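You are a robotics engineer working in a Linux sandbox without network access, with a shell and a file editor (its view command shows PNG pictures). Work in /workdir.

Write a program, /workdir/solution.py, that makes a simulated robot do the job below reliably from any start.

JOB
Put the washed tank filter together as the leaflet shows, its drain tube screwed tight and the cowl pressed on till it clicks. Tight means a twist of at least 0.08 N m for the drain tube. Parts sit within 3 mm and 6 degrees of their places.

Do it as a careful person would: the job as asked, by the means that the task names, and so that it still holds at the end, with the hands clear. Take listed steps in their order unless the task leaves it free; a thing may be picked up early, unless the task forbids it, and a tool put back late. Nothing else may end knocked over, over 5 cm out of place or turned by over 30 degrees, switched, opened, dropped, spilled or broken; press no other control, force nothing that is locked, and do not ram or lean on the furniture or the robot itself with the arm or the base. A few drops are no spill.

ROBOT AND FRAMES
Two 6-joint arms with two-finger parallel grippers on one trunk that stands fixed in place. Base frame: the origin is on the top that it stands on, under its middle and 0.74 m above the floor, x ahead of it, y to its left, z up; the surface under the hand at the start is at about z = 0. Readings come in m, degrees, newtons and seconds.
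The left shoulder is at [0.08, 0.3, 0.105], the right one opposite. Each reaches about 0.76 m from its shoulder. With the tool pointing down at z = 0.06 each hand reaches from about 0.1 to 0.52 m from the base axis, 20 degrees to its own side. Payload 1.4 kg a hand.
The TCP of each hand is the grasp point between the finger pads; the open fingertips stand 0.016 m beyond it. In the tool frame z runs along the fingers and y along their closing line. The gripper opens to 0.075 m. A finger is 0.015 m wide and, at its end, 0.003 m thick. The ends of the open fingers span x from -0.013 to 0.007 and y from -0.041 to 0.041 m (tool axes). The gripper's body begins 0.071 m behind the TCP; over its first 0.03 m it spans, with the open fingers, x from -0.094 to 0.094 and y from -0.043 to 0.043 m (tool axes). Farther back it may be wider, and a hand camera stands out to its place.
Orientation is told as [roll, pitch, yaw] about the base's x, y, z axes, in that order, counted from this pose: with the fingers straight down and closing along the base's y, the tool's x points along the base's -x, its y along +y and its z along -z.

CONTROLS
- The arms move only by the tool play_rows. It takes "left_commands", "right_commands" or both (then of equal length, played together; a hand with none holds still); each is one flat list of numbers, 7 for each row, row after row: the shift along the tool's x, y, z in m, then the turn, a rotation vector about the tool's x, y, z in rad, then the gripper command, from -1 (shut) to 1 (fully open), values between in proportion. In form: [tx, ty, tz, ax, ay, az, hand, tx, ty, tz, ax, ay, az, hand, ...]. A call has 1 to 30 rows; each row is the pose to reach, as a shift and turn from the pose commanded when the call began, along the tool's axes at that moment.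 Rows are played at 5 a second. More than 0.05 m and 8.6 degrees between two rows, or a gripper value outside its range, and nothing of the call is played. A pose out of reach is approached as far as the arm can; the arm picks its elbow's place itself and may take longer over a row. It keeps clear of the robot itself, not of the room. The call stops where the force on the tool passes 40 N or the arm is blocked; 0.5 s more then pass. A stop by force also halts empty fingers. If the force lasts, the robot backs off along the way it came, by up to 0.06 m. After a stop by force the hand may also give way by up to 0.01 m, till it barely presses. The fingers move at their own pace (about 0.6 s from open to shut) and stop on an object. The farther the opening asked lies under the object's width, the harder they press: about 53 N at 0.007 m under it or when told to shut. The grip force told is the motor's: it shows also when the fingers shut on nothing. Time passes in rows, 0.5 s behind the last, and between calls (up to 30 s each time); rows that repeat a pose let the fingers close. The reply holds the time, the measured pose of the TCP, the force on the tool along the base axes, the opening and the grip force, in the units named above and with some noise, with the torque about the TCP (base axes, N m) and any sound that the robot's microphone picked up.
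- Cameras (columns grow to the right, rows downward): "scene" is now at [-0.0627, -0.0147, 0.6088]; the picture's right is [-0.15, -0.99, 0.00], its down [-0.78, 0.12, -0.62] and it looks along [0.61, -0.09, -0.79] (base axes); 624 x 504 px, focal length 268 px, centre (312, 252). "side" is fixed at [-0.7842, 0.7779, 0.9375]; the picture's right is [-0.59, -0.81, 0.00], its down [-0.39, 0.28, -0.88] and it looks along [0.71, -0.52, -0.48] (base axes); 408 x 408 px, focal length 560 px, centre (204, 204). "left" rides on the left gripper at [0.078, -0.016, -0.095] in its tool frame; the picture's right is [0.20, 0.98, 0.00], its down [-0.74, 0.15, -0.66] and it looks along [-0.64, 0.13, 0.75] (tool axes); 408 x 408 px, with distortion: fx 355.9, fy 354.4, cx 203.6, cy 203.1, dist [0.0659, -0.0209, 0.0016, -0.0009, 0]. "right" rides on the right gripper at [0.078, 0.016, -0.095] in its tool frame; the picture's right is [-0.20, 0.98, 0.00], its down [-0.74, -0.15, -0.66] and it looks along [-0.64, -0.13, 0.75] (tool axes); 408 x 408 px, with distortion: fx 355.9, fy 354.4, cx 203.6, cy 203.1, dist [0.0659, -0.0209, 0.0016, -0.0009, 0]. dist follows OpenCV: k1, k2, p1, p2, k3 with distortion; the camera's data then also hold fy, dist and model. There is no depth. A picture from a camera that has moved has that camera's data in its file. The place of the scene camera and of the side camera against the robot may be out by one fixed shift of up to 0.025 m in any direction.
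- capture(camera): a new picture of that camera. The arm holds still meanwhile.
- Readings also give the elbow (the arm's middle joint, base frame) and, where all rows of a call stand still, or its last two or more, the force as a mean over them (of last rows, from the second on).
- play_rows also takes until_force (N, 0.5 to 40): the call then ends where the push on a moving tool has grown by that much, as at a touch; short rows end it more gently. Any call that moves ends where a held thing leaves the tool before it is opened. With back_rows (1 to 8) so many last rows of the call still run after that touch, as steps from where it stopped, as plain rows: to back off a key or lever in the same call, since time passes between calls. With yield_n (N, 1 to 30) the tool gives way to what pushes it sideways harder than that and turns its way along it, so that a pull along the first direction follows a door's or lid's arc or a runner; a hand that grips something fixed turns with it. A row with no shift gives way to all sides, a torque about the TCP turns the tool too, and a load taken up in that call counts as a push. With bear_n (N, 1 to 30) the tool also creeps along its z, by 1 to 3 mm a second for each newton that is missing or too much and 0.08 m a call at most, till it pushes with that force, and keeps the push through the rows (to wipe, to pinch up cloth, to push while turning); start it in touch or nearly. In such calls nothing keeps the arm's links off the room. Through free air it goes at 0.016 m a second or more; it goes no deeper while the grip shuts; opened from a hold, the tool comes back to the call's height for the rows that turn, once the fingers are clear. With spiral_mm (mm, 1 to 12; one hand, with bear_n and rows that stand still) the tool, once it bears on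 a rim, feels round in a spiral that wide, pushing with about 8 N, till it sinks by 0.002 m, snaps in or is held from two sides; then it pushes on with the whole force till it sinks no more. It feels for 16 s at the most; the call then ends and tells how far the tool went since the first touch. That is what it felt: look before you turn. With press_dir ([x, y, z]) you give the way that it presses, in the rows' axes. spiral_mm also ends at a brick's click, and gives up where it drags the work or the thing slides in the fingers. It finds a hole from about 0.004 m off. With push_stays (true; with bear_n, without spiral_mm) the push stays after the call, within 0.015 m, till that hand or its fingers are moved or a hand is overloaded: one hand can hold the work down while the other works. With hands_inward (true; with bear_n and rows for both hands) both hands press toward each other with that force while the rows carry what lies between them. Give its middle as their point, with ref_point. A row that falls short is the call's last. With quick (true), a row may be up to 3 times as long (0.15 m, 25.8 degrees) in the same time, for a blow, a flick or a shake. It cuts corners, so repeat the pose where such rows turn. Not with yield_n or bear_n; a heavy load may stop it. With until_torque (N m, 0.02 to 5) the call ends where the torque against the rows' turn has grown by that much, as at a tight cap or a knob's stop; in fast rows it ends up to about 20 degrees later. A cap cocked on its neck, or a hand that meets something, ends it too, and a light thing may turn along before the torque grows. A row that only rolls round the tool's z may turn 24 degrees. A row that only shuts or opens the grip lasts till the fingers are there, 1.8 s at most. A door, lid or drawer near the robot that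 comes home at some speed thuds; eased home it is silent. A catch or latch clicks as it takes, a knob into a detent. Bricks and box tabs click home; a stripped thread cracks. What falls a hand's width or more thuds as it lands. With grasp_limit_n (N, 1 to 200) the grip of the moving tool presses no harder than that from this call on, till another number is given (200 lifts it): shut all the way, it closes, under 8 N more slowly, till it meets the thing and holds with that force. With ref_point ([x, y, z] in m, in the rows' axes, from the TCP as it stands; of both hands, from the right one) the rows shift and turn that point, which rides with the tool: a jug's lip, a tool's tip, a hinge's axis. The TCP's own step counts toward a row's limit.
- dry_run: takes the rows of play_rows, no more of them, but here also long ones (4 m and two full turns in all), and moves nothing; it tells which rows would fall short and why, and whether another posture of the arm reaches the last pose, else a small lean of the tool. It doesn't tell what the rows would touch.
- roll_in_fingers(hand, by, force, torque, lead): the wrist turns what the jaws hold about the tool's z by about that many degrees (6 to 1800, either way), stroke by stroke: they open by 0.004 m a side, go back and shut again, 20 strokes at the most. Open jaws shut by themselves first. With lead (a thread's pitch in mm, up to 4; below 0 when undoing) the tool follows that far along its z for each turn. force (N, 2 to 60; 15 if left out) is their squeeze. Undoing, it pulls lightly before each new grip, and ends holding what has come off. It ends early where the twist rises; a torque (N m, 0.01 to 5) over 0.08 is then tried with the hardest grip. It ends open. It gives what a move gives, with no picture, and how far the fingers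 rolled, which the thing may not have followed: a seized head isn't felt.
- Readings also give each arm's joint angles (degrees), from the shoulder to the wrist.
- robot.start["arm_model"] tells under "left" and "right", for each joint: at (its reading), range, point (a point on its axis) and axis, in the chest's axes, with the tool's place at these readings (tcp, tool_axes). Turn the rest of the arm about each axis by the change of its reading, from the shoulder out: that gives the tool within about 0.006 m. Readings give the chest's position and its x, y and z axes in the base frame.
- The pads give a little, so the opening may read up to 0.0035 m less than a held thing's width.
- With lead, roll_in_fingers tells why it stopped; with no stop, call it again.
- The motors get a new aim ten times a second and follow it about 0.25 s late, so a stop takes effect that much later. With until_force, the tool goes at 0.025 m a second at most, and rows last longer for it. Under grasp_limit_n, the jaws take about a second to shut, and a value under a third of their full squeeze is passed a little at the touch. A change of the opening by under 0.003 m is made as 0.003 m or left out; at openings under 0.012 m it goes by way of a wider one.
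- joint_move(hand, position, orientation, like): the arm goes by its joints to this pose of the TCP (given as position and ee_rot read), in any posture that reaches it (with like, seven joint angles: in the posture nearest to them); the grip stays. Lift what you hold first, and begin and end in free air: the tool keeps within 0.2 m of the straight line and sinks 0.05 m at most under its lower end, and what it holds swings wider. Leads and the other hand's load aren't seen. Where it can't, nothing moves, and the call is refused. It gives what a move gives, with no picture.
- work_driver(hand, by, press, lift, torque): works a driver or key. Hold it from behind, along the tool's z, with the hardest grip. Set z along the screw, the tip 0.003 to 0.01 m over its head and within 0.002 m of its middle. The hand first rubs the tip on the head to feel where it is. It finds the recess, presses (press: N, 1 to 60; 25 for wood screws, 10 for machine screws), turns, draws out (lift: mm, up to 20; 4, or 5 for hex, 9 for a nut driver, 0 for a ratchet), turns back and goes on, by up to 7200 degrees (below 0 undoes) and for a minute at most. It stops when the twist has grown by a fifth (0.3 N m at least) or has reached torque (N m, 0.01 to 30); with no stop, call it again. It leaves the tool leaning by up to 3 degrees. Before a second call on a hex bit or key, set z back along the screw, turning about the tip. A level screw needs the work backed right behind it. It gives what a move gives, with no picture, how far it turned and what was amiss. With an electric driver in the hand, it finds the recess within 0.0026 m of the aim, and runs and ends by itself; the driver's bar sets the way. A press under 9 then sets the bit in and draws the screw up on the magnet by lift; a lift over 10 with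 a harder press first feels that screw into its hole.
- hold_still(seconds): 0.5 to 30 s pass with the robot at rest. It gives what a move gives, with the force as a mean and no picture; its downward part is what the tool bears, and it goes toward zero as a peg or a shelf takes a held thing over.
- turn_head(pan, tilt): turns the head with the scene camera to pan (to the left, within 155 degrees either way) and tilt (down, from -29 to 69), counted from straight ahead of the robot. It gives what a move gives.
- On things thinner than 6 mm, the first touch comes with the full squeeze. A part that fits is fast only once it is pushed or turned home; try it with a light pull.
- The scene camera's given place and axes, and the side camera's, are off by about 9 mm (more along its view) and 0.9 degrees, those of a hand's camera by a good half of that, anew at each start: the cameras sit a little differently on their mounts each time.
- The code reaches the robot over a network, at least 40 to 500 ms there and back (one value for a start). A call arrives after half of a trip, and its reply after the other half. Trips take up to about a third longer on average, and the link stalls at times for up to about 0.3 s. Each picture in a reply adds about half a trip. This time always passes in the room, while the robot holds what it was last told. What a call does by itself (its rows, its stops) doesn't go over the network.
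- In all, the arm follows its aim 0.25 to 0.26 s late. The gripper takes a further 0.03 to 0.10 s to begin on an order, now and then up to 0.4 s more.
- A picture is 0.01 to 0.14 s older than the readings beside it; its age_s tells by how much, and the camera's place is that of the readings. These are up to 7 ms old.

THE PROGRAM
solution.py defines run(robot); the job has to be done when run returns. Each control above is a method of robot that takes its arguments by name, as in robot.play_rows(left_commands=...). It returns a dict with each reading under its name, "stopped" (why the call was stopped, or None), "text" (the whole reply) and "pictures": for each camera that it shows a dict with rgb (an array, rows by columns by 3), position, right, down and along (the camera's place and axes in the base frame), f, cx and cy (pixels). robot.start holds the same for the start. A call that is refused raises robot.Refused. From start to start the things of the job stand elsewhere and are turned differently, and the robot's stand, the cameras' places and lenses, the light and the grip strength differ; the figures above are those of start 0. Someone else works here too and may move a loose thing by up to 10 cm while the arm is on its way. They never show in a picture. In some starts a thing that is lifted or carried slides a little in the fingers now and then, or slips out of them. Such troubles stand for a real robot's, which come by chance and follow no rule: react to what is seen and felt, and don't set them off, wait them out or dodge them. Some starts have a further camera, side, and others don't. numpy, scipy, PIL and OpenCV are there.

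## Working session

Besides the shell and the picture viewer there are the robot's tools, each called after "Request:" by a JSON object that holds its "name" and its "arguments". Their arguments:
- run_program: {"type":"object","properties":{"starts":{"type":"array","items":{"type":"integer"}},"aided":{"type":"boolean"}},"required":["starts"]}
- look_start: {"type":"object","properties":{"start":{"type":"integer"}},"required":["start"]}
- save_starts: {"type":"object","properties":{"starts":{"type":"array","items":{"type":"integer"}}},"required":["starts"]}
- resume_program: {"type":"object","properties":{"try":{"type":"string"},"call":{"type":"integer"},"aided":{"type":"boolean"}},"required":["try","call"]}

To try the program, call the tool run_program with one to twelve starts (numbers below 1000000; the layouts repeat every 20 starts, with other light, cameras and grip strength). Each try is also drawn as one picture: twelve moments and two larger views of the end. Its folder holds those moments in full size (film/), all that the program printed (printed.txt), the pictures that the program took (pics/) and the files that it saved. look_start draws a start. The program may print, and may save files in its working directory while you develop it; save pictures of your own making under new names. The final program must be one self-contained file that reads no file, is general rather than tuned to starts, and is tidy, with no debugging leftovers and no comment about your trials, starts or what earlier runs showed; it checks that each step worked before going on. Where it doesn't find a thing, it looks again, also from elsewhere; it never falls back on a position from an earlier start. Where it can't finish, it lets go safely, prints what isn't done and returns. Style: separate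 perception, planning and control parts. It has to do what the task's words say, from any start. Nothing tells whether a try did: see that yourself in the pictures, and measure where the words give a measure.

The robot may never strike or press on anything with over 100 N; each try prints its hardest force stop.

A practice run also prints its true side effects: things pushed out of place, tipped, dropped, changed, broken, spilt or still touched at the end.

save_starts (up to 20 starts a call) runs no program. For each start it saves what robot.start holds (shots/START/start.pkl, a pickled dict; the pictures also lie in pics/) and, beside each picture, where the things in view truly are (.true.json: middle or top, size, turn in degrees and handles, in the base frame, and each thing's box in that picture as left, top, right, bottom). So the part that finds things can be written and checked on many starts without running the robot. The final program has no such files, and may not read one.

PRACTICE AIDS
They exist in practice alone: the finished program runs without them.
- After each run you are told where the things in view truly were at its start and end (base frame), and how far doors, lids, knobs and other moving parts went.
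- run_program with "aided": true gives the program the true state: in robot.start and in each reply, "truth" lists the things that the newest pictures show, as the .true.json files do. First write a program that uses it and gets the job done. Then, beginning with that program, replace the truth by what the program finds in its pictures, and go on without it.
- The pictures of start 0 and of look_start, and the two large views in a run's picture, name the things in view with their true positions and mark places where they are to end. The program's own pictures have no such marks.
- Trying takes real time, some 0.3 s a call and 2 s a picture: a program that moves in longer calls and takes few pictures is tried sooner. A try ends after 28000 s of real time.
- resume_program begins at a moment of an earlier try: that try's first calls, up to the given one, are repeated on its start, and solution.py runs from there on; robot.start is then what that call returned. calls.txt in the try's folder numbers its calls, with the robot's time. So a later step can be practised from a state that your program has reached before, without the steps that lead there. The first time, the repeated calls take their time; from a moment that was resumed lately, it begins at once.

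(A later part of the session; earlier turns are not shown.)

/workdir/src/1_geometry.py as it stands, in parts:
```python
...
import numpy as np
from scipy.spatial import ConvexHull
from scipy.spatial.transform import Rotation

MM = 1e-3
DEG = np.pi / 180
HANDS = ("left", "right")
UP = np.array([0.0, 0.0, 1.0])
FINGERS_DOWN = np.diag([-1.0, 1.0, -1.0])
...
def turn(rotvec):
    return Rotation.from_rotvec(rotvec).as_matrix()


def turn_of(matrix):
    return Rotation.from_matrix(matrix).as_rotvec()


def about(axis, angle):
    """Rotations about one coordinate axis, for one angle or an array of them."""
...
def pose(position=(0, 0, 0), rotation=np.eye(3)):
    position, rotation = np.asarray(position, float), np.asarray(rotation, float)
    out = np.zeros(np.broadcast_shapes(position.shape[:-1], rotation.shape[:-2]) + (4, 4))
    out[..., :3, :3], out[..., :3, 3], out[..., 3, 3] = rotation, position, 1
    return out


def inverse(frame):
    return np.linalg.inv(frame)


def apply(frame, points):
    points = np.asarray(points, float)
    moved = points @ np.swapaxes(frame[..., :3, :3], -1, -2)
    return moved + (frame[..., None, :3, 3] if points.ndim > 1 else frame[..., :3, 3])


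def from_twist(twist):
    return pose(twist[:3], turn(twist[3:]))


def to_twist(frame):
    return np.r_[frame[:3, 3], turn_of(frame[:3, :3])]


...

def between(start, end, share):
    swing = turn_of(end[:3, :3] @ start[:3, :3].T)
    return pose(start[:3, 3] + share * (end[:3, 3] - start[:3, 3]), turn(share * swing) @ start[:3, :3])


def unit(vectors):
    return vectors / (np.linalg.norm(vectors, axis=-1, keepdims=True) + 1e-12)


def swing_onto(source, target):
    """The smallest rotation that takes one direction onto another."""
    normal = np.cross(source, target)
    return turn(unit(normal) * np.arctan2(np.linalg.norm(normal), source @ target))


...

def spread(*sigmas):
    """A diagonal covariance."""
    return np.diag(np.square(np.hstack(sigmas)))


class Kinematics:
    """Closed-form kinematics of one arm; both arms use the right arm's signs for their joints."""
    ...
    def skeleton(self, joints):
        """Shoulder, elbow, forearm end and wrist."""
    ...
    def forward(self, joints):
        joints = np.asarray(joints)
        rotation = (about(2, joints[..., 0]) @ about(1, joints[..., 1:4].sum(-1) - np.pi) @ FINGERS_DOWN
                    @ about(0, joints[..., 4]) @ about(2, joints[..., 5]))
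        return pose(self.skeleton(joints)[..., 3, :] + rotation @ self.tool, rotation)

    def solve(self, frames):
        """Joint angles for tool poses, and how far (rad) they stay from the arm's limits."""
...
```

View /workdir/start0/pics/000_scene.png

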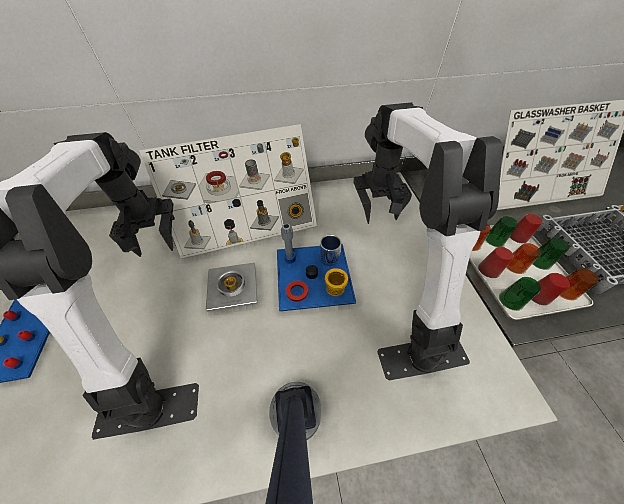

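View /workdir/start0/pics/000_side.png

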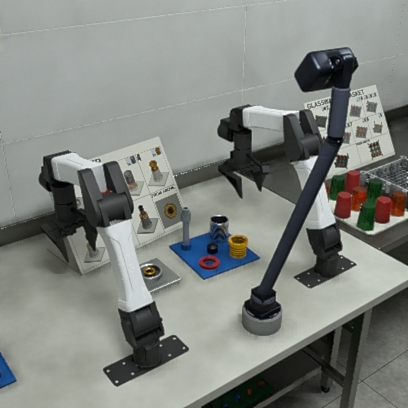

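```bash
cd /workdir; cat tools/armfit.py tools/fingerfit.py tools/sheet.py tools/lay.py dev/e1.py dev/e2.py dev/e3.py; ls runs/005_start5/pics | head -50; cat start0/pics/000_scene.json; cat start0/pics/000_right.json
```

```text
import sys; sys.path.insert(0,'dev')
from vis1 import *
from scipy.optimize import least_squares
np.set_printoptions(precision=2,suppress=True,linewidth=170)
st=pickle.load(open('shots/5/start.pkl','rb')); L=pickle.load(open('dev/cal5.pkl','rb'))
def vec(T): return np.r_[T[:3,3],logR(T[:3,:3])]
for h in ('right','left'):
    K=Kin(st,h); D=[l for l in L if l['cam']==h]
    Ms=np.array([vec(inv(T_(rpy2R(l['read'][h+'_ee_rot']),l['read'][h+'_position']))@Cam(l['pic']).T) for l in D]); M=expT(Ms.mean(0)); print(h,'mount',Ms.mean(0)*1e3,Ms.std(0)*1e3)
    Q=np.array([K.ik(Cam(l['pic']).T@inv(M),np.radians(l['read'][h+'_joint angles'])[IDX])[0] for l in D])
    print('ik-read',np.degrees(Q-np.array([np.radians(l['read'][h+'_joint angles'])[IDX] for l in D])).std(0))
    # gravity torque features
    def grav(q):
        T,p,a=K.chain(q); ms=[(1.2,(p[1]+p[2])/2,2),(0.9,(p[2]+p[3])/2,3),(.45,p[4],4),(.4,p[5],5),(.7,app(T,np.array([-.04,0,-.1])),6)]
        return np.array([sum(a[j]@np.cross(c-p[j],[0,0,-9.81*m]) for m,c,n in ms if n>j) for j in range(6)])
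    G=np.array([grav(q) for q in Q]); dq=np.vstack([np.zeros(6),np.diff(Q,axis=0)]); S=np.tanh(np.degrees(dq)/1.0)
    print('grav mean',G.mean(0),'std',G.std(0))
    for name,use in (('offset',0),('+sag',1),('+backlash',2)):
        def res(x,raw=False):
            out=[]
            for l,q,g,s in zip(D,Q,G,S):
                dq=x[:6]+(use>0)*x[12:18]*g+(use>1)*x[18:24]*s
                T=K.fk(q+dq)@M@expT(x[6:12]); out.append(vec(M@inv(T)@l['T']@inv(M)))
            out=np.array(out)[1:]
            if raw: return out
            return np.r_[(out/([.001]*3+[.005]*3)).ravel(),x[:6]/.05,x[6:9]/.005,x[9:12]/.01,x[12:]/.05]
        o=least_squares(res,np.zeros(24),loss='soft_l1'); x=o.x; r=res(x,True)
        print(name,'tool-frame resid mm',r[:,:3].std(0)*1e3,'deg',np.degrees(r[:,3:].std(0)))
        print('   off',np.degrees(x[:6]),'HE',x[6:9]*1e3,np.degrees(x[9:12]),'sag',np.degrees(x[12:18]),'bl',np.degrees(x[18:]))
    # per-picture joint errors
    E=np.array([K.ik(l['T']@inv(M@expT(x[6:12])),q)[0]-q for l,q in zip(D,Q)])
    W,Hh=300,260; im=np.full((3*Hh,6*W,3),255,np.uint8)
    for j in range(6):
        for row,X in enumerate((G[:,j],np.clip(np.degrees(dq[:,j]),-10,10),Q[:,j])):
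            e=np.degrees(E[:,j]); X=(X-X.min())/(np.ptp(X)+1e-9)
            for a,b,s in zip(X,e-np.median(e),S[:,j]): cv2.circle(im,(int(j*W+15+a*(W-30)),int(row*Hh+Hh/2-b*60)),3,(0,0,255) if s>0 else (255,0,0),-1)
            cv2.rectangle(im,(j*W,row*Hh),(j*W+W,row*Hh+Hh),(0,0,0))
    cv2.imwrite(f'/tmp/{h}.png',im)
cv2.imwrite('/tmp/s.png',np.vstack([cv2.imread('/tmp/right.png'),cv2.imread('/tmp/left.png')]))
import sys; sys.path.insert(0,'dev')
from vis1 import *
from scipy.optimize import least_squares
np.set_printoptions(precision=2,suppress=True,linewidth=170)
L=pickle.load(open('runs/007_start5/log.pkl','rb'))
D=[]; mounts={}
def add(key,h,pic,rd):
    c=Cam(pic); M=inv(T_(rpy2R(rd[h+'_ee_rot']),rd[h+'_position']))@c.T; mounts.setdefault(key,M); D.append((key,h,c,rd[h+'_finger_gap']))
for l in L: add((5,l['cam']),l['cam'],l['pic'],l['read'])
for s in range(40):
    st=pickle.load(open(f'shots/{s}/start.pkl','rb'))
    for h in ('left','right'): add((s,h),h,st['pictures'][h],st)
for h in ('left','right'):
    m=np.array([np.r_[M[:3,3]*1e3,np.degrees(logR(M[:3,:3]@inv(mounts[(5,h)])[:3,:3]))] for k,M in mounts.items() if k[1]==h]); print(h,'given mount mean',m.mean(0),'std',m.std(0))
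print('f',np.array([[*d[2].f,*d[2].c,d[2].k[0]] for d in D[14:]]).std(0))
V=np.array([[7,22,-52],[7,5,-10],[6,2.5,16],[6,0,16],[-3,0,16],[-30,0,-12],[-60,3,-37]],float)*1e-3; V0=V.copy()
HE={k:np.array([0,0,-.004,0,0,0.]) for k in mounts}; keys=list(mounts)
def pts(V,gap,side):
    P=[];Tn=[];Wt=[]
    for i in range(len(V)-1):
        n=(14,12,2,4,12,12)[i]; a=(np.arange(n)+.5)/n*.9+.05
        w=np.zeros((n,len(V))); w[:,i]=1-a; w[:,i+1]=a; Wt.append(w); Tn.append(np.tile(V[i+1]-V[i],(n,1)))
    Wt=np.vstack(Wt); S=np.array([1,side,1]); return (Wt@V+[0,gap/2,0])*S,np.vstack(Tn)*S,Wt
for it,w in enumerate((25,20,15,10,8,6,4,3,2,2,2)):
    n=21+6*len(keys); H=np.zeros((n,n)); g=np.zeros(n); allr=[]
    for key,h,c,gap in D:
        T=mounts[key]@expT(HE[key]); o=21+6*keys.index(key)
        for side in (1,-1):
            P,Tn,Wt=pts(V,gap,side); uv=c.proj(P,T); t=c.proj(P+Tn*1e-3,T)-uv; t/=np.linalg.norm(t,axis=1)[:,None]; nn=np.c_[-t[:,1],t[:,0]]*side
            ok=(uv>5).all(1)&(uv<[402,350]).all(1)
            inner=Wt[:,4:].sum(1)>0
            if gap<.044: ok&=~inner|((side*mounts[key][1,3]<0)&(gap>.02))
            d,G=profile(c,uv,nn,w); sc=G.sum(2); i=np.clip(sc.argmax(1),1,len(d)-2); k=np.arange(len(i)); a,b,cc=sc[k,i-1],sc[k,i],sc[k,i+1]
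            r=-(d[i]+.25*(a-cc)/np.minimum(a-2*b+cc,-1e-6)); wt=ok*(b>30)/(1+(r/(w/5))**2)/(w/3)**2
            f=lambda P,T:(c.proj(P,T)*nn).sum(1); f0=f(P,T); J=np.zeros((len(P),n))
            for j in range(3): J[:,j:21:3]=Wt*((f(P+np.eye(3)[j]*1e-6*(side if j==1 else 1),T)-f0)/1e-6)[:,None]
            for j in range(6): J[:,o+j]=(f(P,T@expT(np.eye(6)[j]*1e-6))-f0)/1e-6
            H+=J.T@(J*wt[:,None]); g+=J.T@(wt*r); allr.append(r[ok])
    pr=np.r_[np.full(21,.006),np.tile([.002,.002,.005,.006,.006,.006],len(keys))]; pr[[2,20]]=1e-4; pr[17]=.003; x0=np.r_[(V-V0).ravel(),np.concatenate([HE[k] for k in keys])]
    dx=-np.linalg.solve(H+np.diag(pr**-2),g+x0/pr**2); V+=dx[:21].reshape(-1,3)
    for i,k in enumerate(keys): HE[k]+=dx[21+6*i:27+6*i]
    r=np.concatenate(allr); print(w,np.median(abs(r)),end='; ')
print(); print(V*1e3)
X=np.array([np.r_[HE[k][:3]*1e3,np.degrees(HE[k][3:])] for k in keys]); print('HE mean',X.mean(0),'std',X.std(0)); print(keys[:2],X[:2])
ims=[]
for key,h,c,gap in (D[7],D[10],D[0],D[20],D[31],D[40]):
    T=mounts[key]@expT(HE[key]); ims.append(draw(c,[dict(uv=c.proj(pts(V,gap,s)[0],T)) for s in (1,-1)],None,1.3))
cv2.imwrite('/tmp/s.png',np.vstack([np.hstack(ims[:3]),np.hstack(ims[3:])]))
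import cv2,numpy as np,sys,glob,os
# usage: sheet.py rundir pattern cols scale [from to]
run,pat,cols,sc=sys.argv[1],sys.argv[2],int(sys.argv[3]),float(sys.argv[4])
fs=sorted(f for p in pat.split(',') for f in glob.glob(f'{run}/*{p}*.png')+glob.glob(f'{run}/pics/*{p}*.png')+glob.glob(f'{run}/*{p}*.jpg'))
if len(sys.argv)>5: fs=fs[int(sys.argv[5]):int(sys.argv[6])]
ims=[]
for f in fs:
    im=cv2.imread(f); w=int(408*sc); im=cv2.resize(im,(w,w),interpolation=cv2.INTER_CUBIC if sc>1 else cv2.INTER_AREA)
    cv2.putText(im,os.path.basename(f)[:-4],(5,18),0,0.55,(0,255,255),2); ims.append(im)
while len(ims)%cols: ims.append(np.zeros_like(ims[0]))
cv2.imwrite('/tmp/s.png',np.vstack([np.hstack(ims[i:i+cols]) for i in range(0,len(ims),cols)]))
print(len(fs))
import cv2,numpy as np,pickle,sys,os
def back(c,u,v,z):
    d=c['along']+c['right']*(u-c['cx'])/c['f']+c['down']*(v-c['cy'])/c['f']
    return c['position']+d*(z-c['position'][2])/d[2]
ims=[]
for s in range(40):
    d=pickle.load(open(f'shots/{s}/start.pkl','rb'))
    c=d['pictures']['scene']
    # top view
    X,Y=np.meshgrid(np.arange(0.62,0.05,-0.0015),np.arange(0.3,-0.27,-0.0015),indexing='ij')
    P=np.stack([X,Y,0*X+0.008],-1)-c['position']
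    u=c['cx']+c['f']*(P@c['right'])/(P@c['along']);v=c['cy']+c['f']*(P@c['down'])/(P@c['along'])
    im=cv2.remap(c['rgb'][:,:,::-1].copy(),u.astype('f'),v.astype('f'),cv2.INTER_CUBIC)
    for x in (0.2,0.3,0.4,0.5): cv2.line(im,(0,int((0.62-x)/0.0015)),(400,int((0.62-x)/0.0015)),(0,255,0),1)
    for y in (-.2,-.1,0,0.1,0.2): cv2.line(im,(int((0.3-y)/0.0015),0),(int((0.3-y)/0.0015),400),(0,255,0),1)
    cv2.putText(im,str(s)+(' S' if 'side' in d['pictures'] else ''),(10,40),0,1.2,(0,0,255),2)
    ims.append(im)
cv2.imwrite('/tmp/a.png',np.vstack([np.hstack(ims[i*5:i*5+5]) for i in range(4)]))
cv2.imwrite('/tmp/b.png',np.vstack([np.hstack(ims[20+i*5:20+i*5+5]) for i in range(4)]))
def run(robot):
    d = Dev(robot)
    R, L = 'right', 'left'
    robot.turn_head(pan=0, tilt=56)
    d.shot('scene')
    r = d.jmove(R, Rtool(20, 10), (0.30, -0.25, 0.17)); d.show(R); print(r['text'])
    for az, t, p in [(35, 10, (0.28, -0.13, 0.17)), (35, 0, (0.27, -0.13, 0.14)), (35, 0, (0.273, -0.132, 0.09)), (35, -10, (0.26, -0.14, 0.09)),
                     (50, 0, (0.26, -0.04, 0.12)), (50, 0, (0.273, -0.03, 0.06)), (50, 0, (0.30, -0.06, 0.11)), (30, 0, (0.36, -0.135, 0.12)), (30, 20, (0.3, -0.16, 0.2))]:
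        d.line(R, Rtool(az, t), p); d.show(R); d.shot(R)
    d.shot('scene')
    for g in (0.5, 0, -0.5, -1, 1):
        d.setgrip(R, g); d.show(R); d.shot(R)
    d.line(R, Rtool(0, 10), (0.3, -0.3, 0.17))
    d.jmove(L, Rtool(-20, 10), (0.30, 0.25, 0.15)); d.show(L)
    for az, t, p in [(-32, 0, (0.30, 0.146, 0.13)), (-32, 0, (0.32, 0.135, 0.09)), (-32, 0, (0.325, 0.13, 0.055)), (-32, -15, (0.325, 0.13, 0.06)), (-32, 25, (0.30, 0.14, 0.06)), (-32, 20, (0.30, 0.14, 0.15)),
                     (-45, 30, (0.33, 0.04, 0.15)), (-45, 45, (0.34, 0.03, 0.11))]:
        d.line(L, Rtool(az, t), p); d.show(L); d.shot(L)
    d.shot('scene'); d.shot('side')
    d.save()
def run(robot):
    d = Dev(robot)
    R, L = 'right', 'left'
    K = {h: Kin(robot.start, h) for h in (R, L)}
    robot.turn_head(pan=0, tilt=40)
    d.jmove(R, Rtool(20, 30), (0.30, -0.25, 0.25))
    for roll in (0, 90, -90):
        d.jmove(R, Rtool(70, 100, roll), (0.17, 0.06, 0.42)); d.show(R); d.shot('scene', 'grip')
    d.setgrip(R, -1); d.shot('scene', 'grip'); d.setgrip(R, 1)
    d.jmove(R, Rtool(20, 30), (0.30, -0.25, 0.25))
    rng = np.random.default_rng(0)
    for h, by in ((R, -0.3), (L, 0.3)):
        if h == L:
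            d.jmove(R, Rtool(0, 20), (0.3, -0.33, 0.2)); d.jmove(L, Rtool(-10, 20), (0.30, 0.27, 0.2))
        n = 0
        while n < 45:
            p = np.array([rng.uniform(.22, .32), rng.uniform(-.16, -0.02) if h == R else rng.uniform(-0.02, .16), rng.uniform(.09, .17)])
            az = np.degrees(np.arctan2(p[1] - by, p[0] - .06)) + rng.uniform(-15, 15)
            Rt = Rtool(az, rng.uniform(-5, 22), rng.uniform(-40, 40))
            if np.hypot(*(p[:2] - .044 * Rt[:2, 0] - [.383, -.018])) < .12: continue
            q, m = K[h].ik(T_(Rt, p))
            if m < 3: continue
            d.line(h, Rt, p, hold=2); d.shot(h, 'cal'); n += 1
    d.save()
def run(robot):
    d = Dev(robot)
    R, L = 'right', 'left'
    d.jmove(L, Rtool(0, 10), (0.30, 0.3, 0.10)); d.jmove(R, Rtool(0, 10), (0.30, -0.3, 0.10))
    for h in (L, R):
        for g in (1, .6, .2, -.2, -.6, -1, 1):
            d.setgrip(h, g); d.shot(h, 'finger')
    h = L; Rt = Rtool(-10, 20); p = np.array([.32, .26, .12])
    d.line(h, Rt, p, hold=0); d.show(h)
    for k in range(3): d.rows(h, [d.cmd[h]] * 3); d.show(h)
    print('down 50'); p = p - [0, 0, .05]; d.line(h, Rt, p, hold=0); d.show(h)
    for k in range(2): d.rows(h, [d.cmd[h]] * 3); d.show(h)
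    d.note(robot.hold_still(seconds=2)); d.show(h)
    for ax in range(3):
        for s in (1, 1, 1, -1, -1, -1, -1):
            a = d.pose(h)[:3, 3]; p = p + np.eye(3)[ax] * s * .001; d.line(h, Rt, p, hold=1); print('step', ax, s, np.round((d.pose(h)[:3, 3] - a) * 1e3, 1), end=' '); d.show(h)
    print('slow down 30'); p = p - [0, 0, .03]; d.line(h, Rt, p, step=.003, hold=0); d.show(h)
    d.setgrip(h, -1)
    r = d.line(h, Rt, p - [0, 0, .04], step=.003, hold=0, until_force=4); d.show(h); print(r['text']); print(list(r))
    d.cmd[h] = d.pose(h)
    for k in range(4):
        r = d.line(h, Rt, d.cmd[h][:3, 3] - [0, 0, .003], hold=3); d.show(h); print(r['left_position'], r.get('left_mean force'))
    r = d.line(h, Rt, d.cmd[h][:3, 3] + [0, 0, .05], hold=3); d.show(h)
    d.save()
000_left.json
000_left.png
000_right.json
000_right.png
000_scene.json
000_scene.png
000_side.json
000_side.png
002_scene.json
002_scene.png
005_right.json
005_right.png
007_right.json
007_right.png
010_right.json
010_right.png
012_right.json
012_right.png
014_right.json
014_right.png
016_right.json
016_right.png
019_right.json
019_right.png
021_right.json
021_right.png
023_right.json
023_right.png
024_scene.json
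024_scene.png
026_right.json
026_right.png
028_right.json
028_right.png
031_right.json
031_right.png
033_right.json
033_right.png
035_right.json
035_right.png
040_left.json
040_left.png
042_left.json
042_left.png
045_left.json
045_left.png
047_left.json
047_left.png
049_left.json
049_left.png
{"position": [-0.0627, -0.0147, 0.6088], "right": [-0.1489, -0.9889, 0.0], "down": [-0.7788, 0.1173, -0.6162], "along": [0.6094, -0.0917, -0.7876], "f": 267.6, "cx": 312.0, "cy": 252.0, "age_s": 0.038}{"position": [0.3214, -0.2811, 0.2187], "right": [0.2016, 0.9795, -0.0015], "down": [0.757, -0.1549, 0.6348], "along": [0.6216, -0.1291, -0.7727], "f": 355.9, "cx": 203.6, "cy": 203.1, "fy": 354.4, "dist": [0.0659, -0.0209, 0.0016, -0.0009, 0], "model": "radial", "age_s": 0.034}
```

```bash
cd /workdir; python tools/sheet.py runs/005_start5 right,left 5 0.9 2 27; python tools/lay.py
```

```text
22
```

View /tmp/s.png

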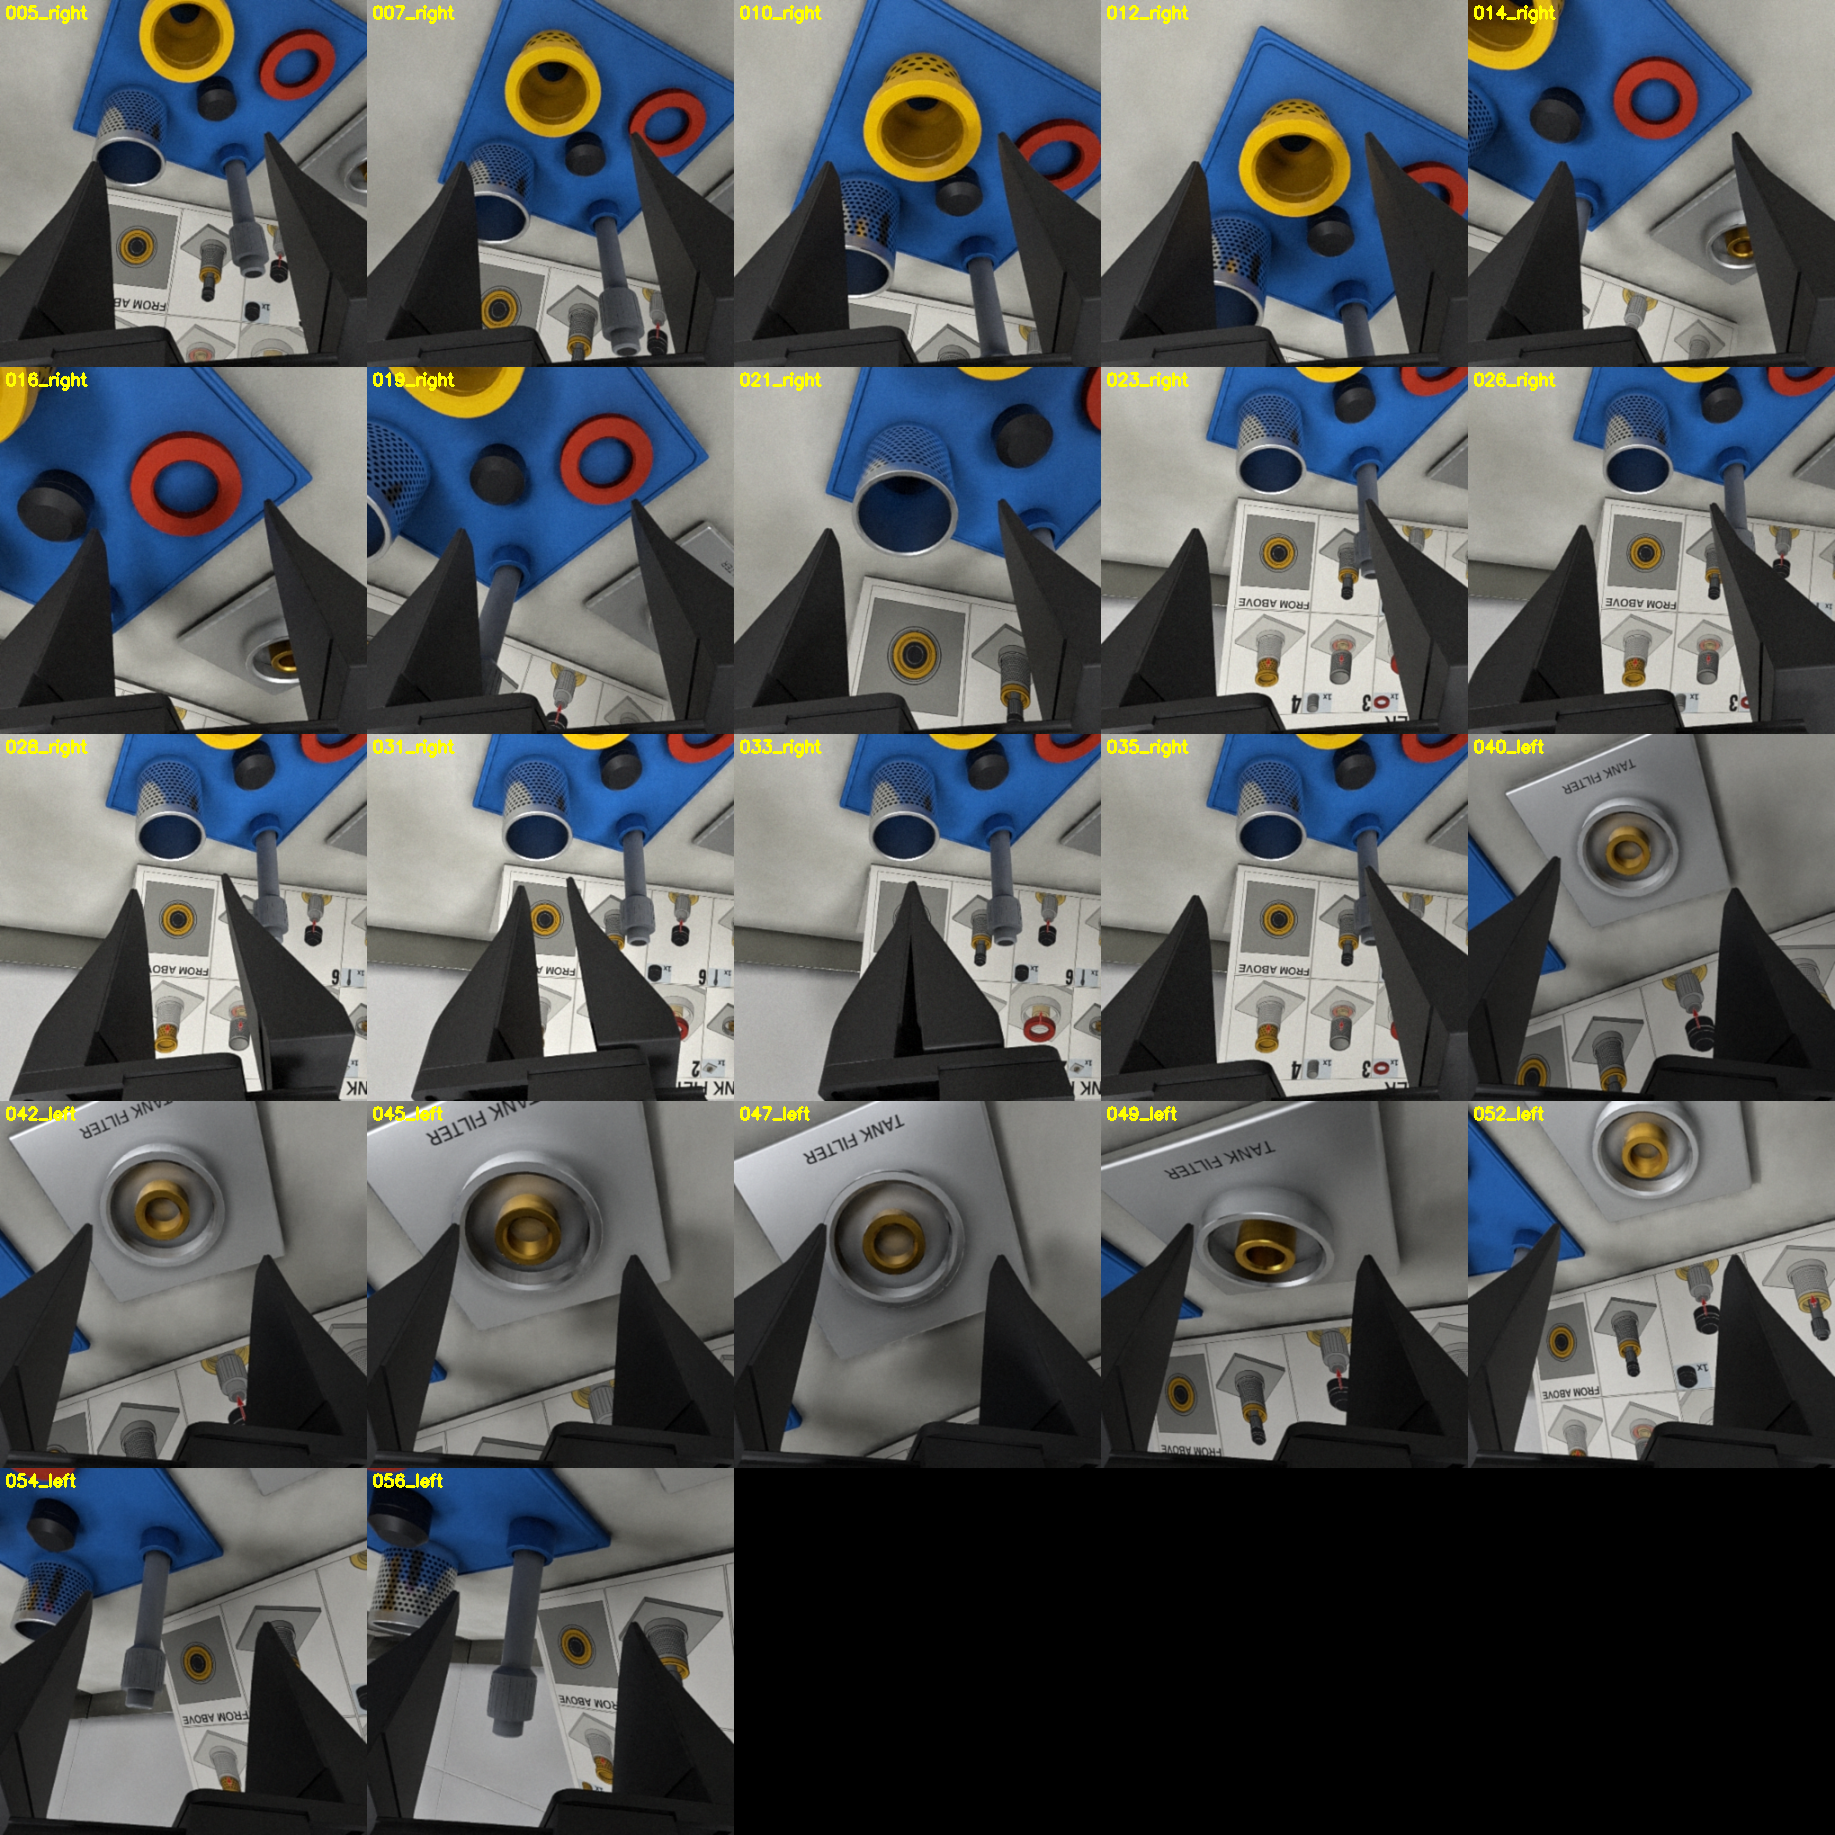

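View /tmp/a.png

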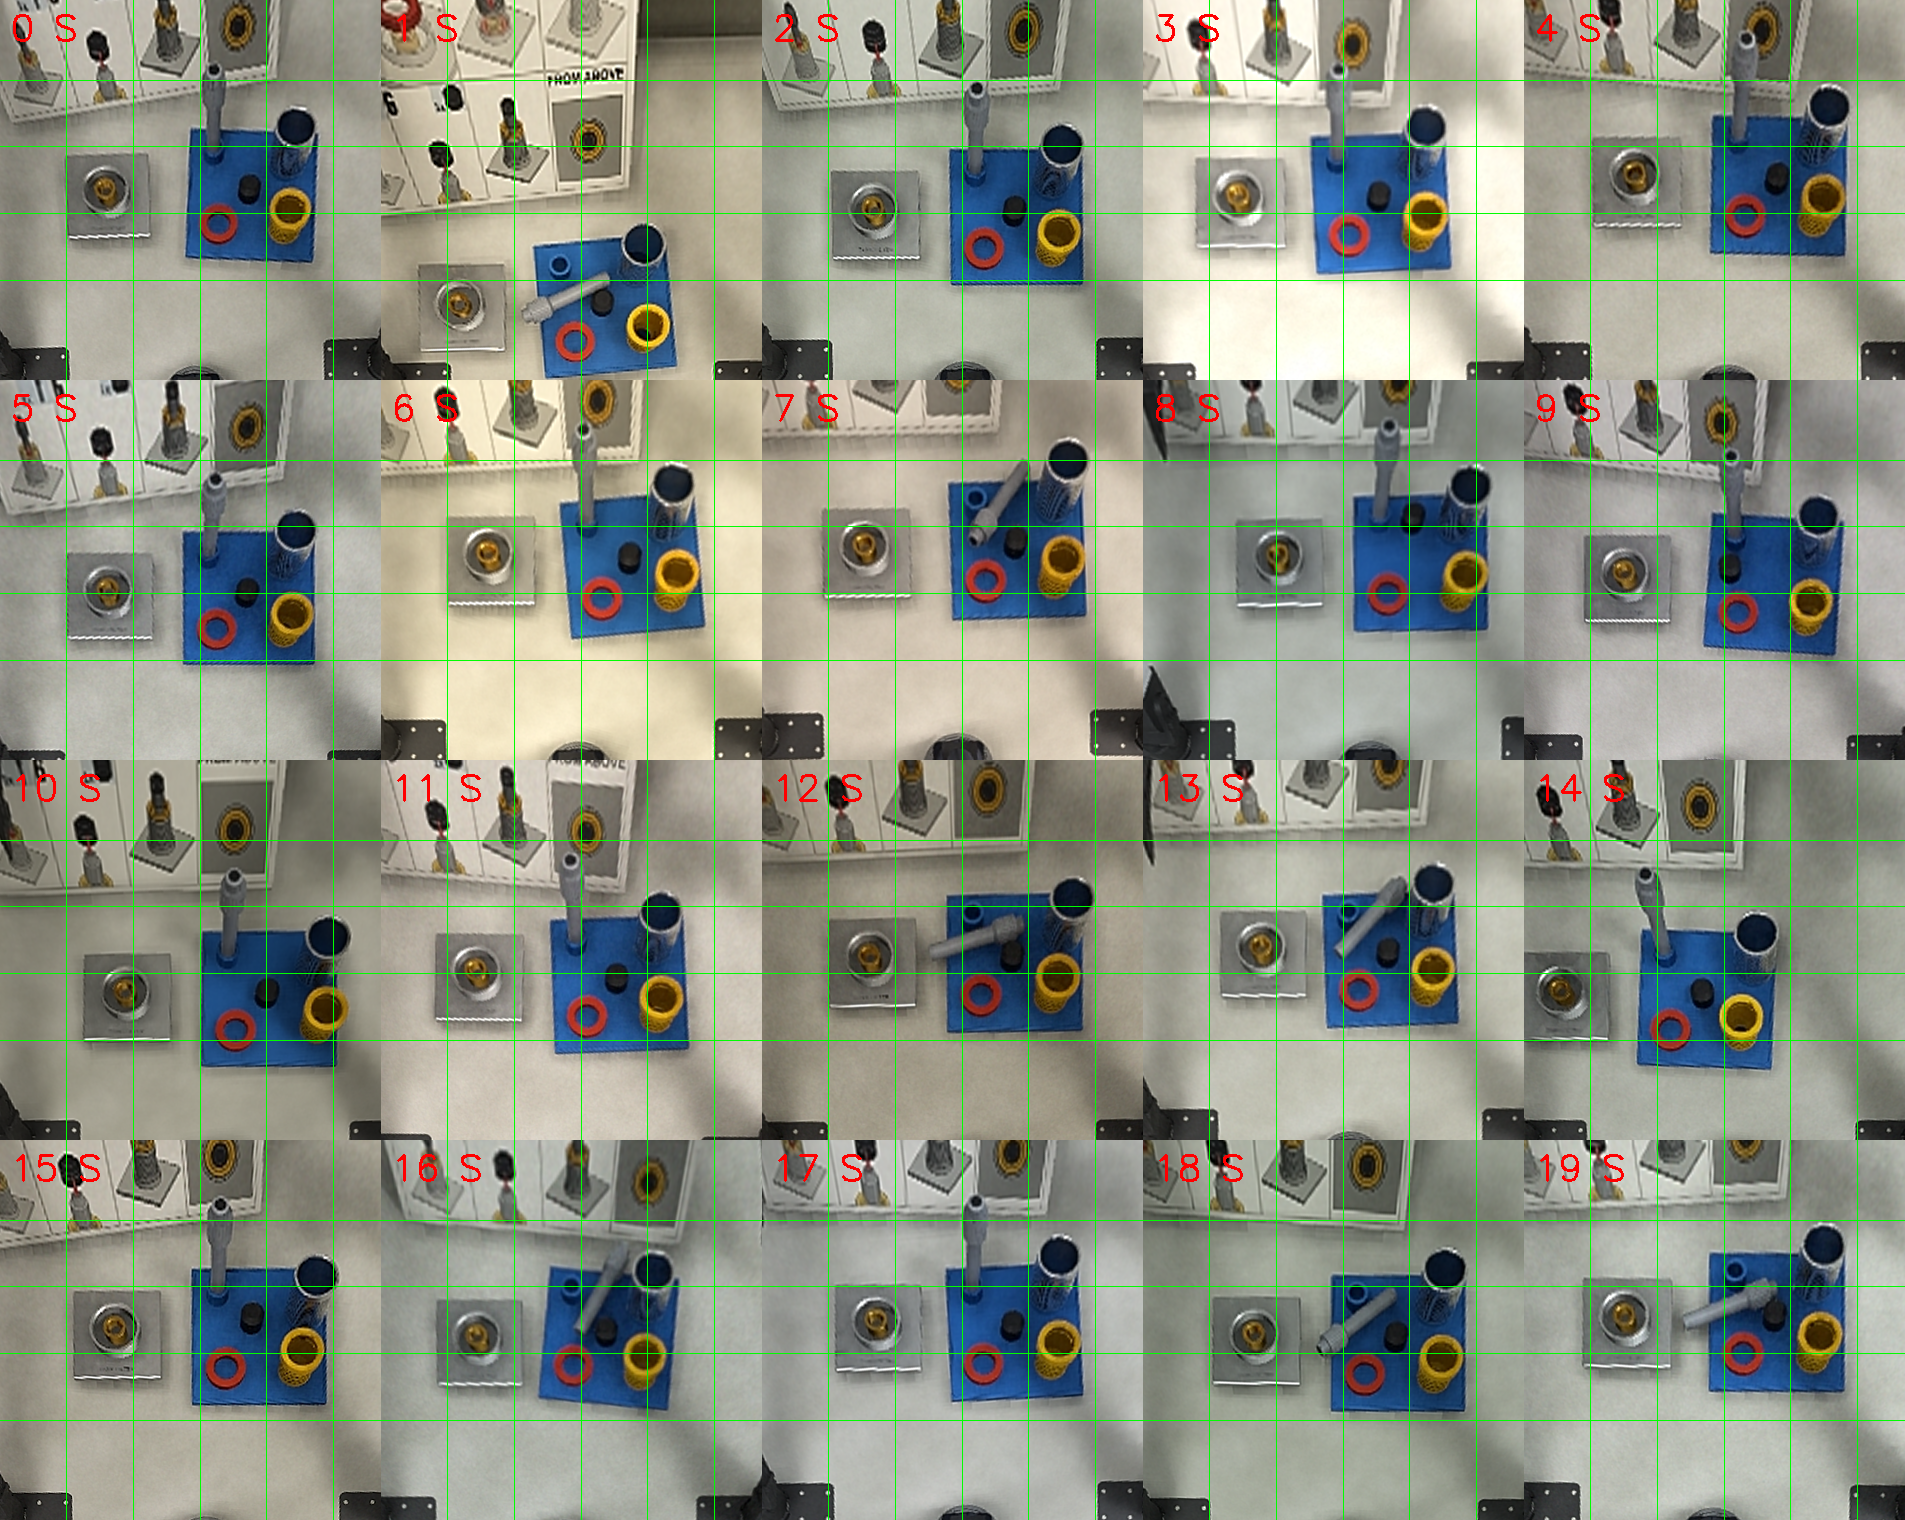

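```bash
cd /workdir; df -h . | tail -1; python - <<'E'
import re
s=open('src/1_geometry.py').read()
s=s.replace('''def from_twist(twist):
    return pose(twist[:3], turn(twist[3:]))


def to_twist(frame):
    return np.r_[frame[:3, 3], turn_of(frame[:3, :3])]
''','''def nudged(frame, change):
    """A frame shifted, and turned about its own origin, along its parent's axes."""
    return pose(frame[..., :3, 3] + change[..., :3], turn(change[..., 3:]) @ frame[..., :3, :3])


def difference(frame, reference):
    """The change that nudges the reference onto the frame."""
    swing = turn_of(frame[..., :3, :3] @ np.swapaxes(reference[..., :3, :3], -1, -2))
    return np.concatenate([frame[..., :3, 3] - reference[..., :3, 3], swing], -1)
''')
s=s.replace('''def between(start, end, share):
    swing = turn_of(end[:3, :3] @ start[:3, :3].T)
    return pose(start[:3, 3] + share * (end[:3, 3] - start[:3, 3]), turn(share * swing) @ start[:3, :3])
''','''def between(start, end, shares):
    return nudged(start, np.multiply.outer(shares, difference(end, start)))
''')
s=s.replace('''def spread(*sigmas):
    """A diagonal covariance."""
    return np.diag(np.square(np.hstack(sigmas)))
''','''def spread(shift, swing, axes=np.eye(3)):
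    """The covariance of a frame from its doubts (mm and degrees) along three axes."""
    root = np.kron(np.eye(2), axes) * np.r_[np.ones(3) * shift * MM, np.ones(3) * swing * DEG]
    return root @ root.T
''')
s=s.replace("from scipy.spatial import ConvexHull\n","")
open('src/1_geometry.py','w').write(s)
E
cat > src/2_models.py <<'E'


# ======================================================================================
# Models of the parts and of the robot's body (sizes in mm)
# ======================================================================================

PLAIN, RED, YELLOW, BLUE, BLACK, GREY = range(6)


class Outline(namedtuple("Outline", "points along outward rim tint")):
    """Points on a model's edges; rim marks those on its silhouette."""

    @classmethod
    def of(cls, points, along, outward, rim, tint):
        count = len(points)
        return cls(points, np.broadcast_to(along, (count, 3)), np.broadcast_to(outward, (count, 3)),
                   np.broadcast_to(rim, count), np.full(count, tint))

    @classmethod
    def joined(cls, outlines):
        return cls(*map(np.concatenate, zip(*outlines)))

    def take(self, which):
        return Outline(*(field[which] for field in self))

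    def thinned(self, most):
        return self.take(slice(None, None, len(self.points) // most + 1))


def box_distance(beyond):
    """Signed distance from a box, given how far points lie beyond each pair of its faces."""
    return np.sqrt(sum(np.maximum(b, 0) ** 2 for b in beyond)) + np.minimum(np.maximum.reduce(beyond), 0)


class Turned:
    """A body of revolution: corners (radius, height) counter-clockwise; faint ones leave no clear edge."""

    def __init__(self, corners, tint=PLAIN, faint=(), at=(0, 0, 0)):
        self.corners, self.tint, self.faint, self.at = np.array(corners) * MM, tint, faint, np.array(at) * MM
        self.sides = np.roll(self.corners, -1, 0) - self.corners
        self.normals = unit(self.sides[:, ::-1] * [1, -1])
        self.drums = [(max(r, r + dr), z, z + dz) for (r, z), (dr, dz) in zip(self.corners, self.sides) if dz > 0]

    def skin(self):
        """Points on the outside."""
        ring = about(2, np.arange(12) * 30 * DEG)[:, :, 0]
        return self.at + np.concatenate([ring * r + UP * z for r, low, high in self.drums
                                         for z in np.linspace(low, high, int((high - low) / 0.02) + 2)])

    def distance(self, points):
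        points = points - self.at
        radius, height = np.hypot(points[..., 0], points[..., 1]), points[..., 2]
        return np.minimum.reduce([box_distance([radius - r, np.maximum(low - height, height - high)])
                                  for r, low, high in self.drums])

    def hides(self, eye, points):
        """Which points lie behind the body as seen from the eye."""
        rays, eye = points - eye, eye - self.at
        a, b, c = rays[:, 0] ** 2 + rays[:, 1] ** 2, rays[:, :2] @ eye[:2], eye[:2] @ eye[:2]
        hidden = np.zeros(len(rays), bool)
        for (r, z), (dr, dz) in zip(self.corners, self.sides):
            if dz == 0:
                t = (z - eye[2]) / (rays[:, 2] + 1e-12)
                radius = np.sqrt(np.abs(a * t * t + 2 * b * t + c))
                hidden |= (t > 0) & (t < 0.995) & ((radius - r) * (radius - r - dr) < 0)
                continue
            slope, level = dr / dz * rays[:, 2], r + dr / dz * (eye[2] - z)
            square, half = a - slope ** 2 + 1e-15, b - level * slope
            gap = half ** 2 - square * (c - level ** 2)
            for sign in (-1, 1):
                t = (sign * np.sqrt(np.abs(gap)) - half) / square
                share = (eye[2] + t * rays[:, 2] - z) / dz
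                hidden |= (gap > 0) & (t > 0) & (t < 0.995) & (share >= 0) & (share <= 1)
        return hidden

    def outline(self, eye, step):
        eye, pieces = eye - self.at, []
        for i, (r, z) in enumerate(self.corners):
            before, after = self.normals[i - 1], self.normals[i]
            if r > 0 and i not in self.faint:
                spokes = about(2, np.linspace(0, 2 * np.pi, max(12, int(2 * np.pi * r / step)), endpoint=False))
                points = spokes @ [r, 0, z]
                faces = [spokes @ [n[0], 0, n[1]] for n in (before, after)]
                first, second = (((eye - points) * face).sum(1) > 0 for face in faces)
                convex = before[0] * after[1] > before[1] * after[0]
                ring = Outline.of(points + self.at, spokes[:, :, 1], unit(sum(faces)), first != second, self.tint)
                pieces.append(ring.take(first | second if convex else first & second))
            count = int(np.linalg.norm(self.sides[i]) / step)
            cosine = (after[0] * r - after[1] * (eye[2] - z)) / (after[0] * np.hypot(*eye[:2]) + 1e-12)
            if after[0] > 0.3 and count and abs(cosine) < 1:
                flank = [r, z] + np.outer((np.arange(count) + 0.5) / count, self.sides[i])
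                for spoke in about(2, np.arctan2(eye[1], eye[0]) + np.arccos(cosine) * np.array([-1, 1])):
                    plane = spoke[:, ::2].T
                    pieces.append(Outline.of(flank @ plane + self.at, unit(self.sides[i]) @ plane,
                                             after @ plane, True, self.tint))
        return Outline.joined(pieces)


class Slab:
    """A square plate: corners (half width, height) of its edge, from the bottom up."""

    def __init__(self, corners, tint=PLAIN):
        self.corners, self.tint = np.array(corners) * MM, tint
        self.half, self.top = self.corners.max(0)

    def distance(self, points):
        return box_distance([np.abs(points[..., 0]) - self.half, np.abs(points[..., 1]) - self.half,
                             points[..., 2] - self.top])

    def hides(self, eye, points):
        return np.zeros(len(points), bool)

    def outline(self, eye, step):
        pieces, run = [], np.arange(5 * MM - self.half, self.half - 5 * MM, 1.5 * step)
        for side in about(2, np.arange(4) * 90 * DEG):
            rise = np.arctan2(eye[2] - self.corners[:, 1], eye @ side[:, 0] - self.corners[:, 0])
            half, height = self.corners[rise.argmax()]
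            outward = side @ [np.sin(rise.max()), 0, -np.cos(rise.max())]
            pieces.append(Outline.of(side @ [half, 0, height] + np.outer(run, side[:, 1]), side[:, 1],
                                     outward, True, self.tint))
        return Outline.joined(pieces)


class Fingers:
    """The silhouette of the open fingers in their own hand's camera, in the tool frame."""

    CORNERS = np.array([[6.1, 24.4, -52], [5.8, 7.5, -10.9], [5.6, 2.7, 16.8], [5, 0, 16.4],
                        [-5.4, 0, 16.4], [-18.1, 0, 2.35], [-53.7, 2.5, -37]]) * MM
    OUTWARD = unit(np.array([[1, 1, 0], [1, 1, 0], [1, 0, 1], [0, -1, 1], [-1, -1, 1], [-1, -1, 1]]))

    def __init__(self, gap):
        self.gap = gap

    def hides(self, eye, points):
        return np.zeros(len(points), bool)

    def outline(self, eye, step):
        pieces = []
        for mirror in np.array([[1, 1, 1], [1, -1, 1]]):
            corners = (self.CORNERS + [0, self.gap / 2, 0]) * mirror
            for start, side, outward in zip(corners, np.diff(corners, axis=0), self.OUTWARD * mirror):
                count = int(np.linalg.norm(side) / step) + 1
                points = start + np.outer((np.arange(count) + 0.5) / count, side)
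                pieces.append(Outline.of(points, unit(side), outward, True, BLACK))
        return Outline.joined(pieces)


class Thing:
    """A rigid thing made of shapes."""

    def __init__(self, *shapes):
        self.shapes = shapes

    def distance(self, points):
        return np.minimum.reduce([shape.distance(points) for shape in self.shapes])

    def hides(self, eye, points):
        return np.logical_or.reduce([shape.hides(eye, points) for shape in self.shapes])

    def outline(self, eye, step):
        """The edges that the thing does not hide itself."""
        outline = Outline.joined([shape.outline(eye, step) for shape in self.shapes])
        return outline.take(~self.hides(eye, outline.points + 0.1 * MM * outline.outward))


class Part(Thing):
    """A round loose part; its frame lies in the middle of its bottom face."""

    def __init__(self, shape, lying_slope):
        super().__init__(shape)
        self.radius, self.height = shape.corners.max(0)
        self.skin, self.lying_slope = shape.skin(), lying_slope * DEG


PARTS = {
    "seal": Part(Turned([(17, 0), (29, 0), (29, 10), (17, 10)], RED), 0),
    "basket": Part(Turned([(11, 0), (24.3, 0), (24.3, 41), (29, 41), (29, 51), (22.6, 51), (20.7, 49.4),
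                           (20.7, 3), (11, 3)], YELLOW, faint=(0, 2, 7)), 6.5),
    "cowl": Part(Turned([(0, 0), (17, 0), (17, 20.2), (11, 26), (0, 26)], BLACK), 0),
    "mesh": Part(Turned([(17, 0), (29, 0), (29, 70), (25.4, 70), (25.4, 3), (17, 3)], faint=(0, 4, 5)), 0),
    "tube": Part(Turned([(0, 0), (9.9, 0), (9.9, 95), (15, 99), (15, 127), (10, 127), (10, 138), (0, 138)],
                        GREY, faint=(2, 5)), 2.9),
}
BOARD = Slab([(99.5, 0), (99.8, 1.6), (100, 7), (98.5, 8.2)], BLUE)
HOLDER = Turned([(11.5, 8), (16, 8), (16, 28), (11.5, 28)], faint=(0, 1), at=(58, 62, 0))
PLATE = Slab([(64.5, 0), (65, 1), (65, 9), (64, 10)])
WALL = Turned([(30.7, 10), (36, 10), (36, 28), (32.1, 28), (30.7, 25.5)], faint=(0,))
BOSS = Turned([(10.6, 10), (15.7, 10), (15.7, 28), (11.8, 28), (10.6, 26.3)], YELLOW, faint=(0,))
THINGS = {"board": Thing(BOARD, HOLDER), "sump": Thing(PLATE, WALL, BOSS), **PARTS}

FINGERTIP = 16.6 * MM
FULL_GAP = 75 * MM
CAMERA_MOUNTS = {"left": pose([0.078, -0.016, -0.0945], turn([-0.5989, -0.4883, 1.3038])),
                 "right": pose([0.078, 0.016, -0.0945], turn([-0.5147, -0.6318, 1.6902]))}
HEAD_POST = np.array([[0, 0, 0.03], [-0.02, 0, 0.2], [-0.05, 0, 0.4], [-0.07, 0, 0.6]])


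def gripper_blocks(hand, gap):
    """The gripper as convex blocks of 8 corners in the tool frame: the fingers', then the body's and the camera's."""
    def block(*sections):
        return [[x, y, z] for z, xs, ys in sections for x in xs for y in ys]

    finger = [(16.6, -5.4, 2.8), (2.4, -18.1, 5.2), (-10.9, -30, 7.5), (-37, -54, 18.2), (-65, -90, 29)]
    inner, side = gap / 2 / MM, np.sign(CAMERA_MOUNTS[hand][1, 3])
    fingers = [block(*[(z, (far, 6), (sign * inner, sign * (inner + thick))) for z, far, thick in pair])
               for sign in (-1, 1) for pair in zip(finger, finger[1:])]
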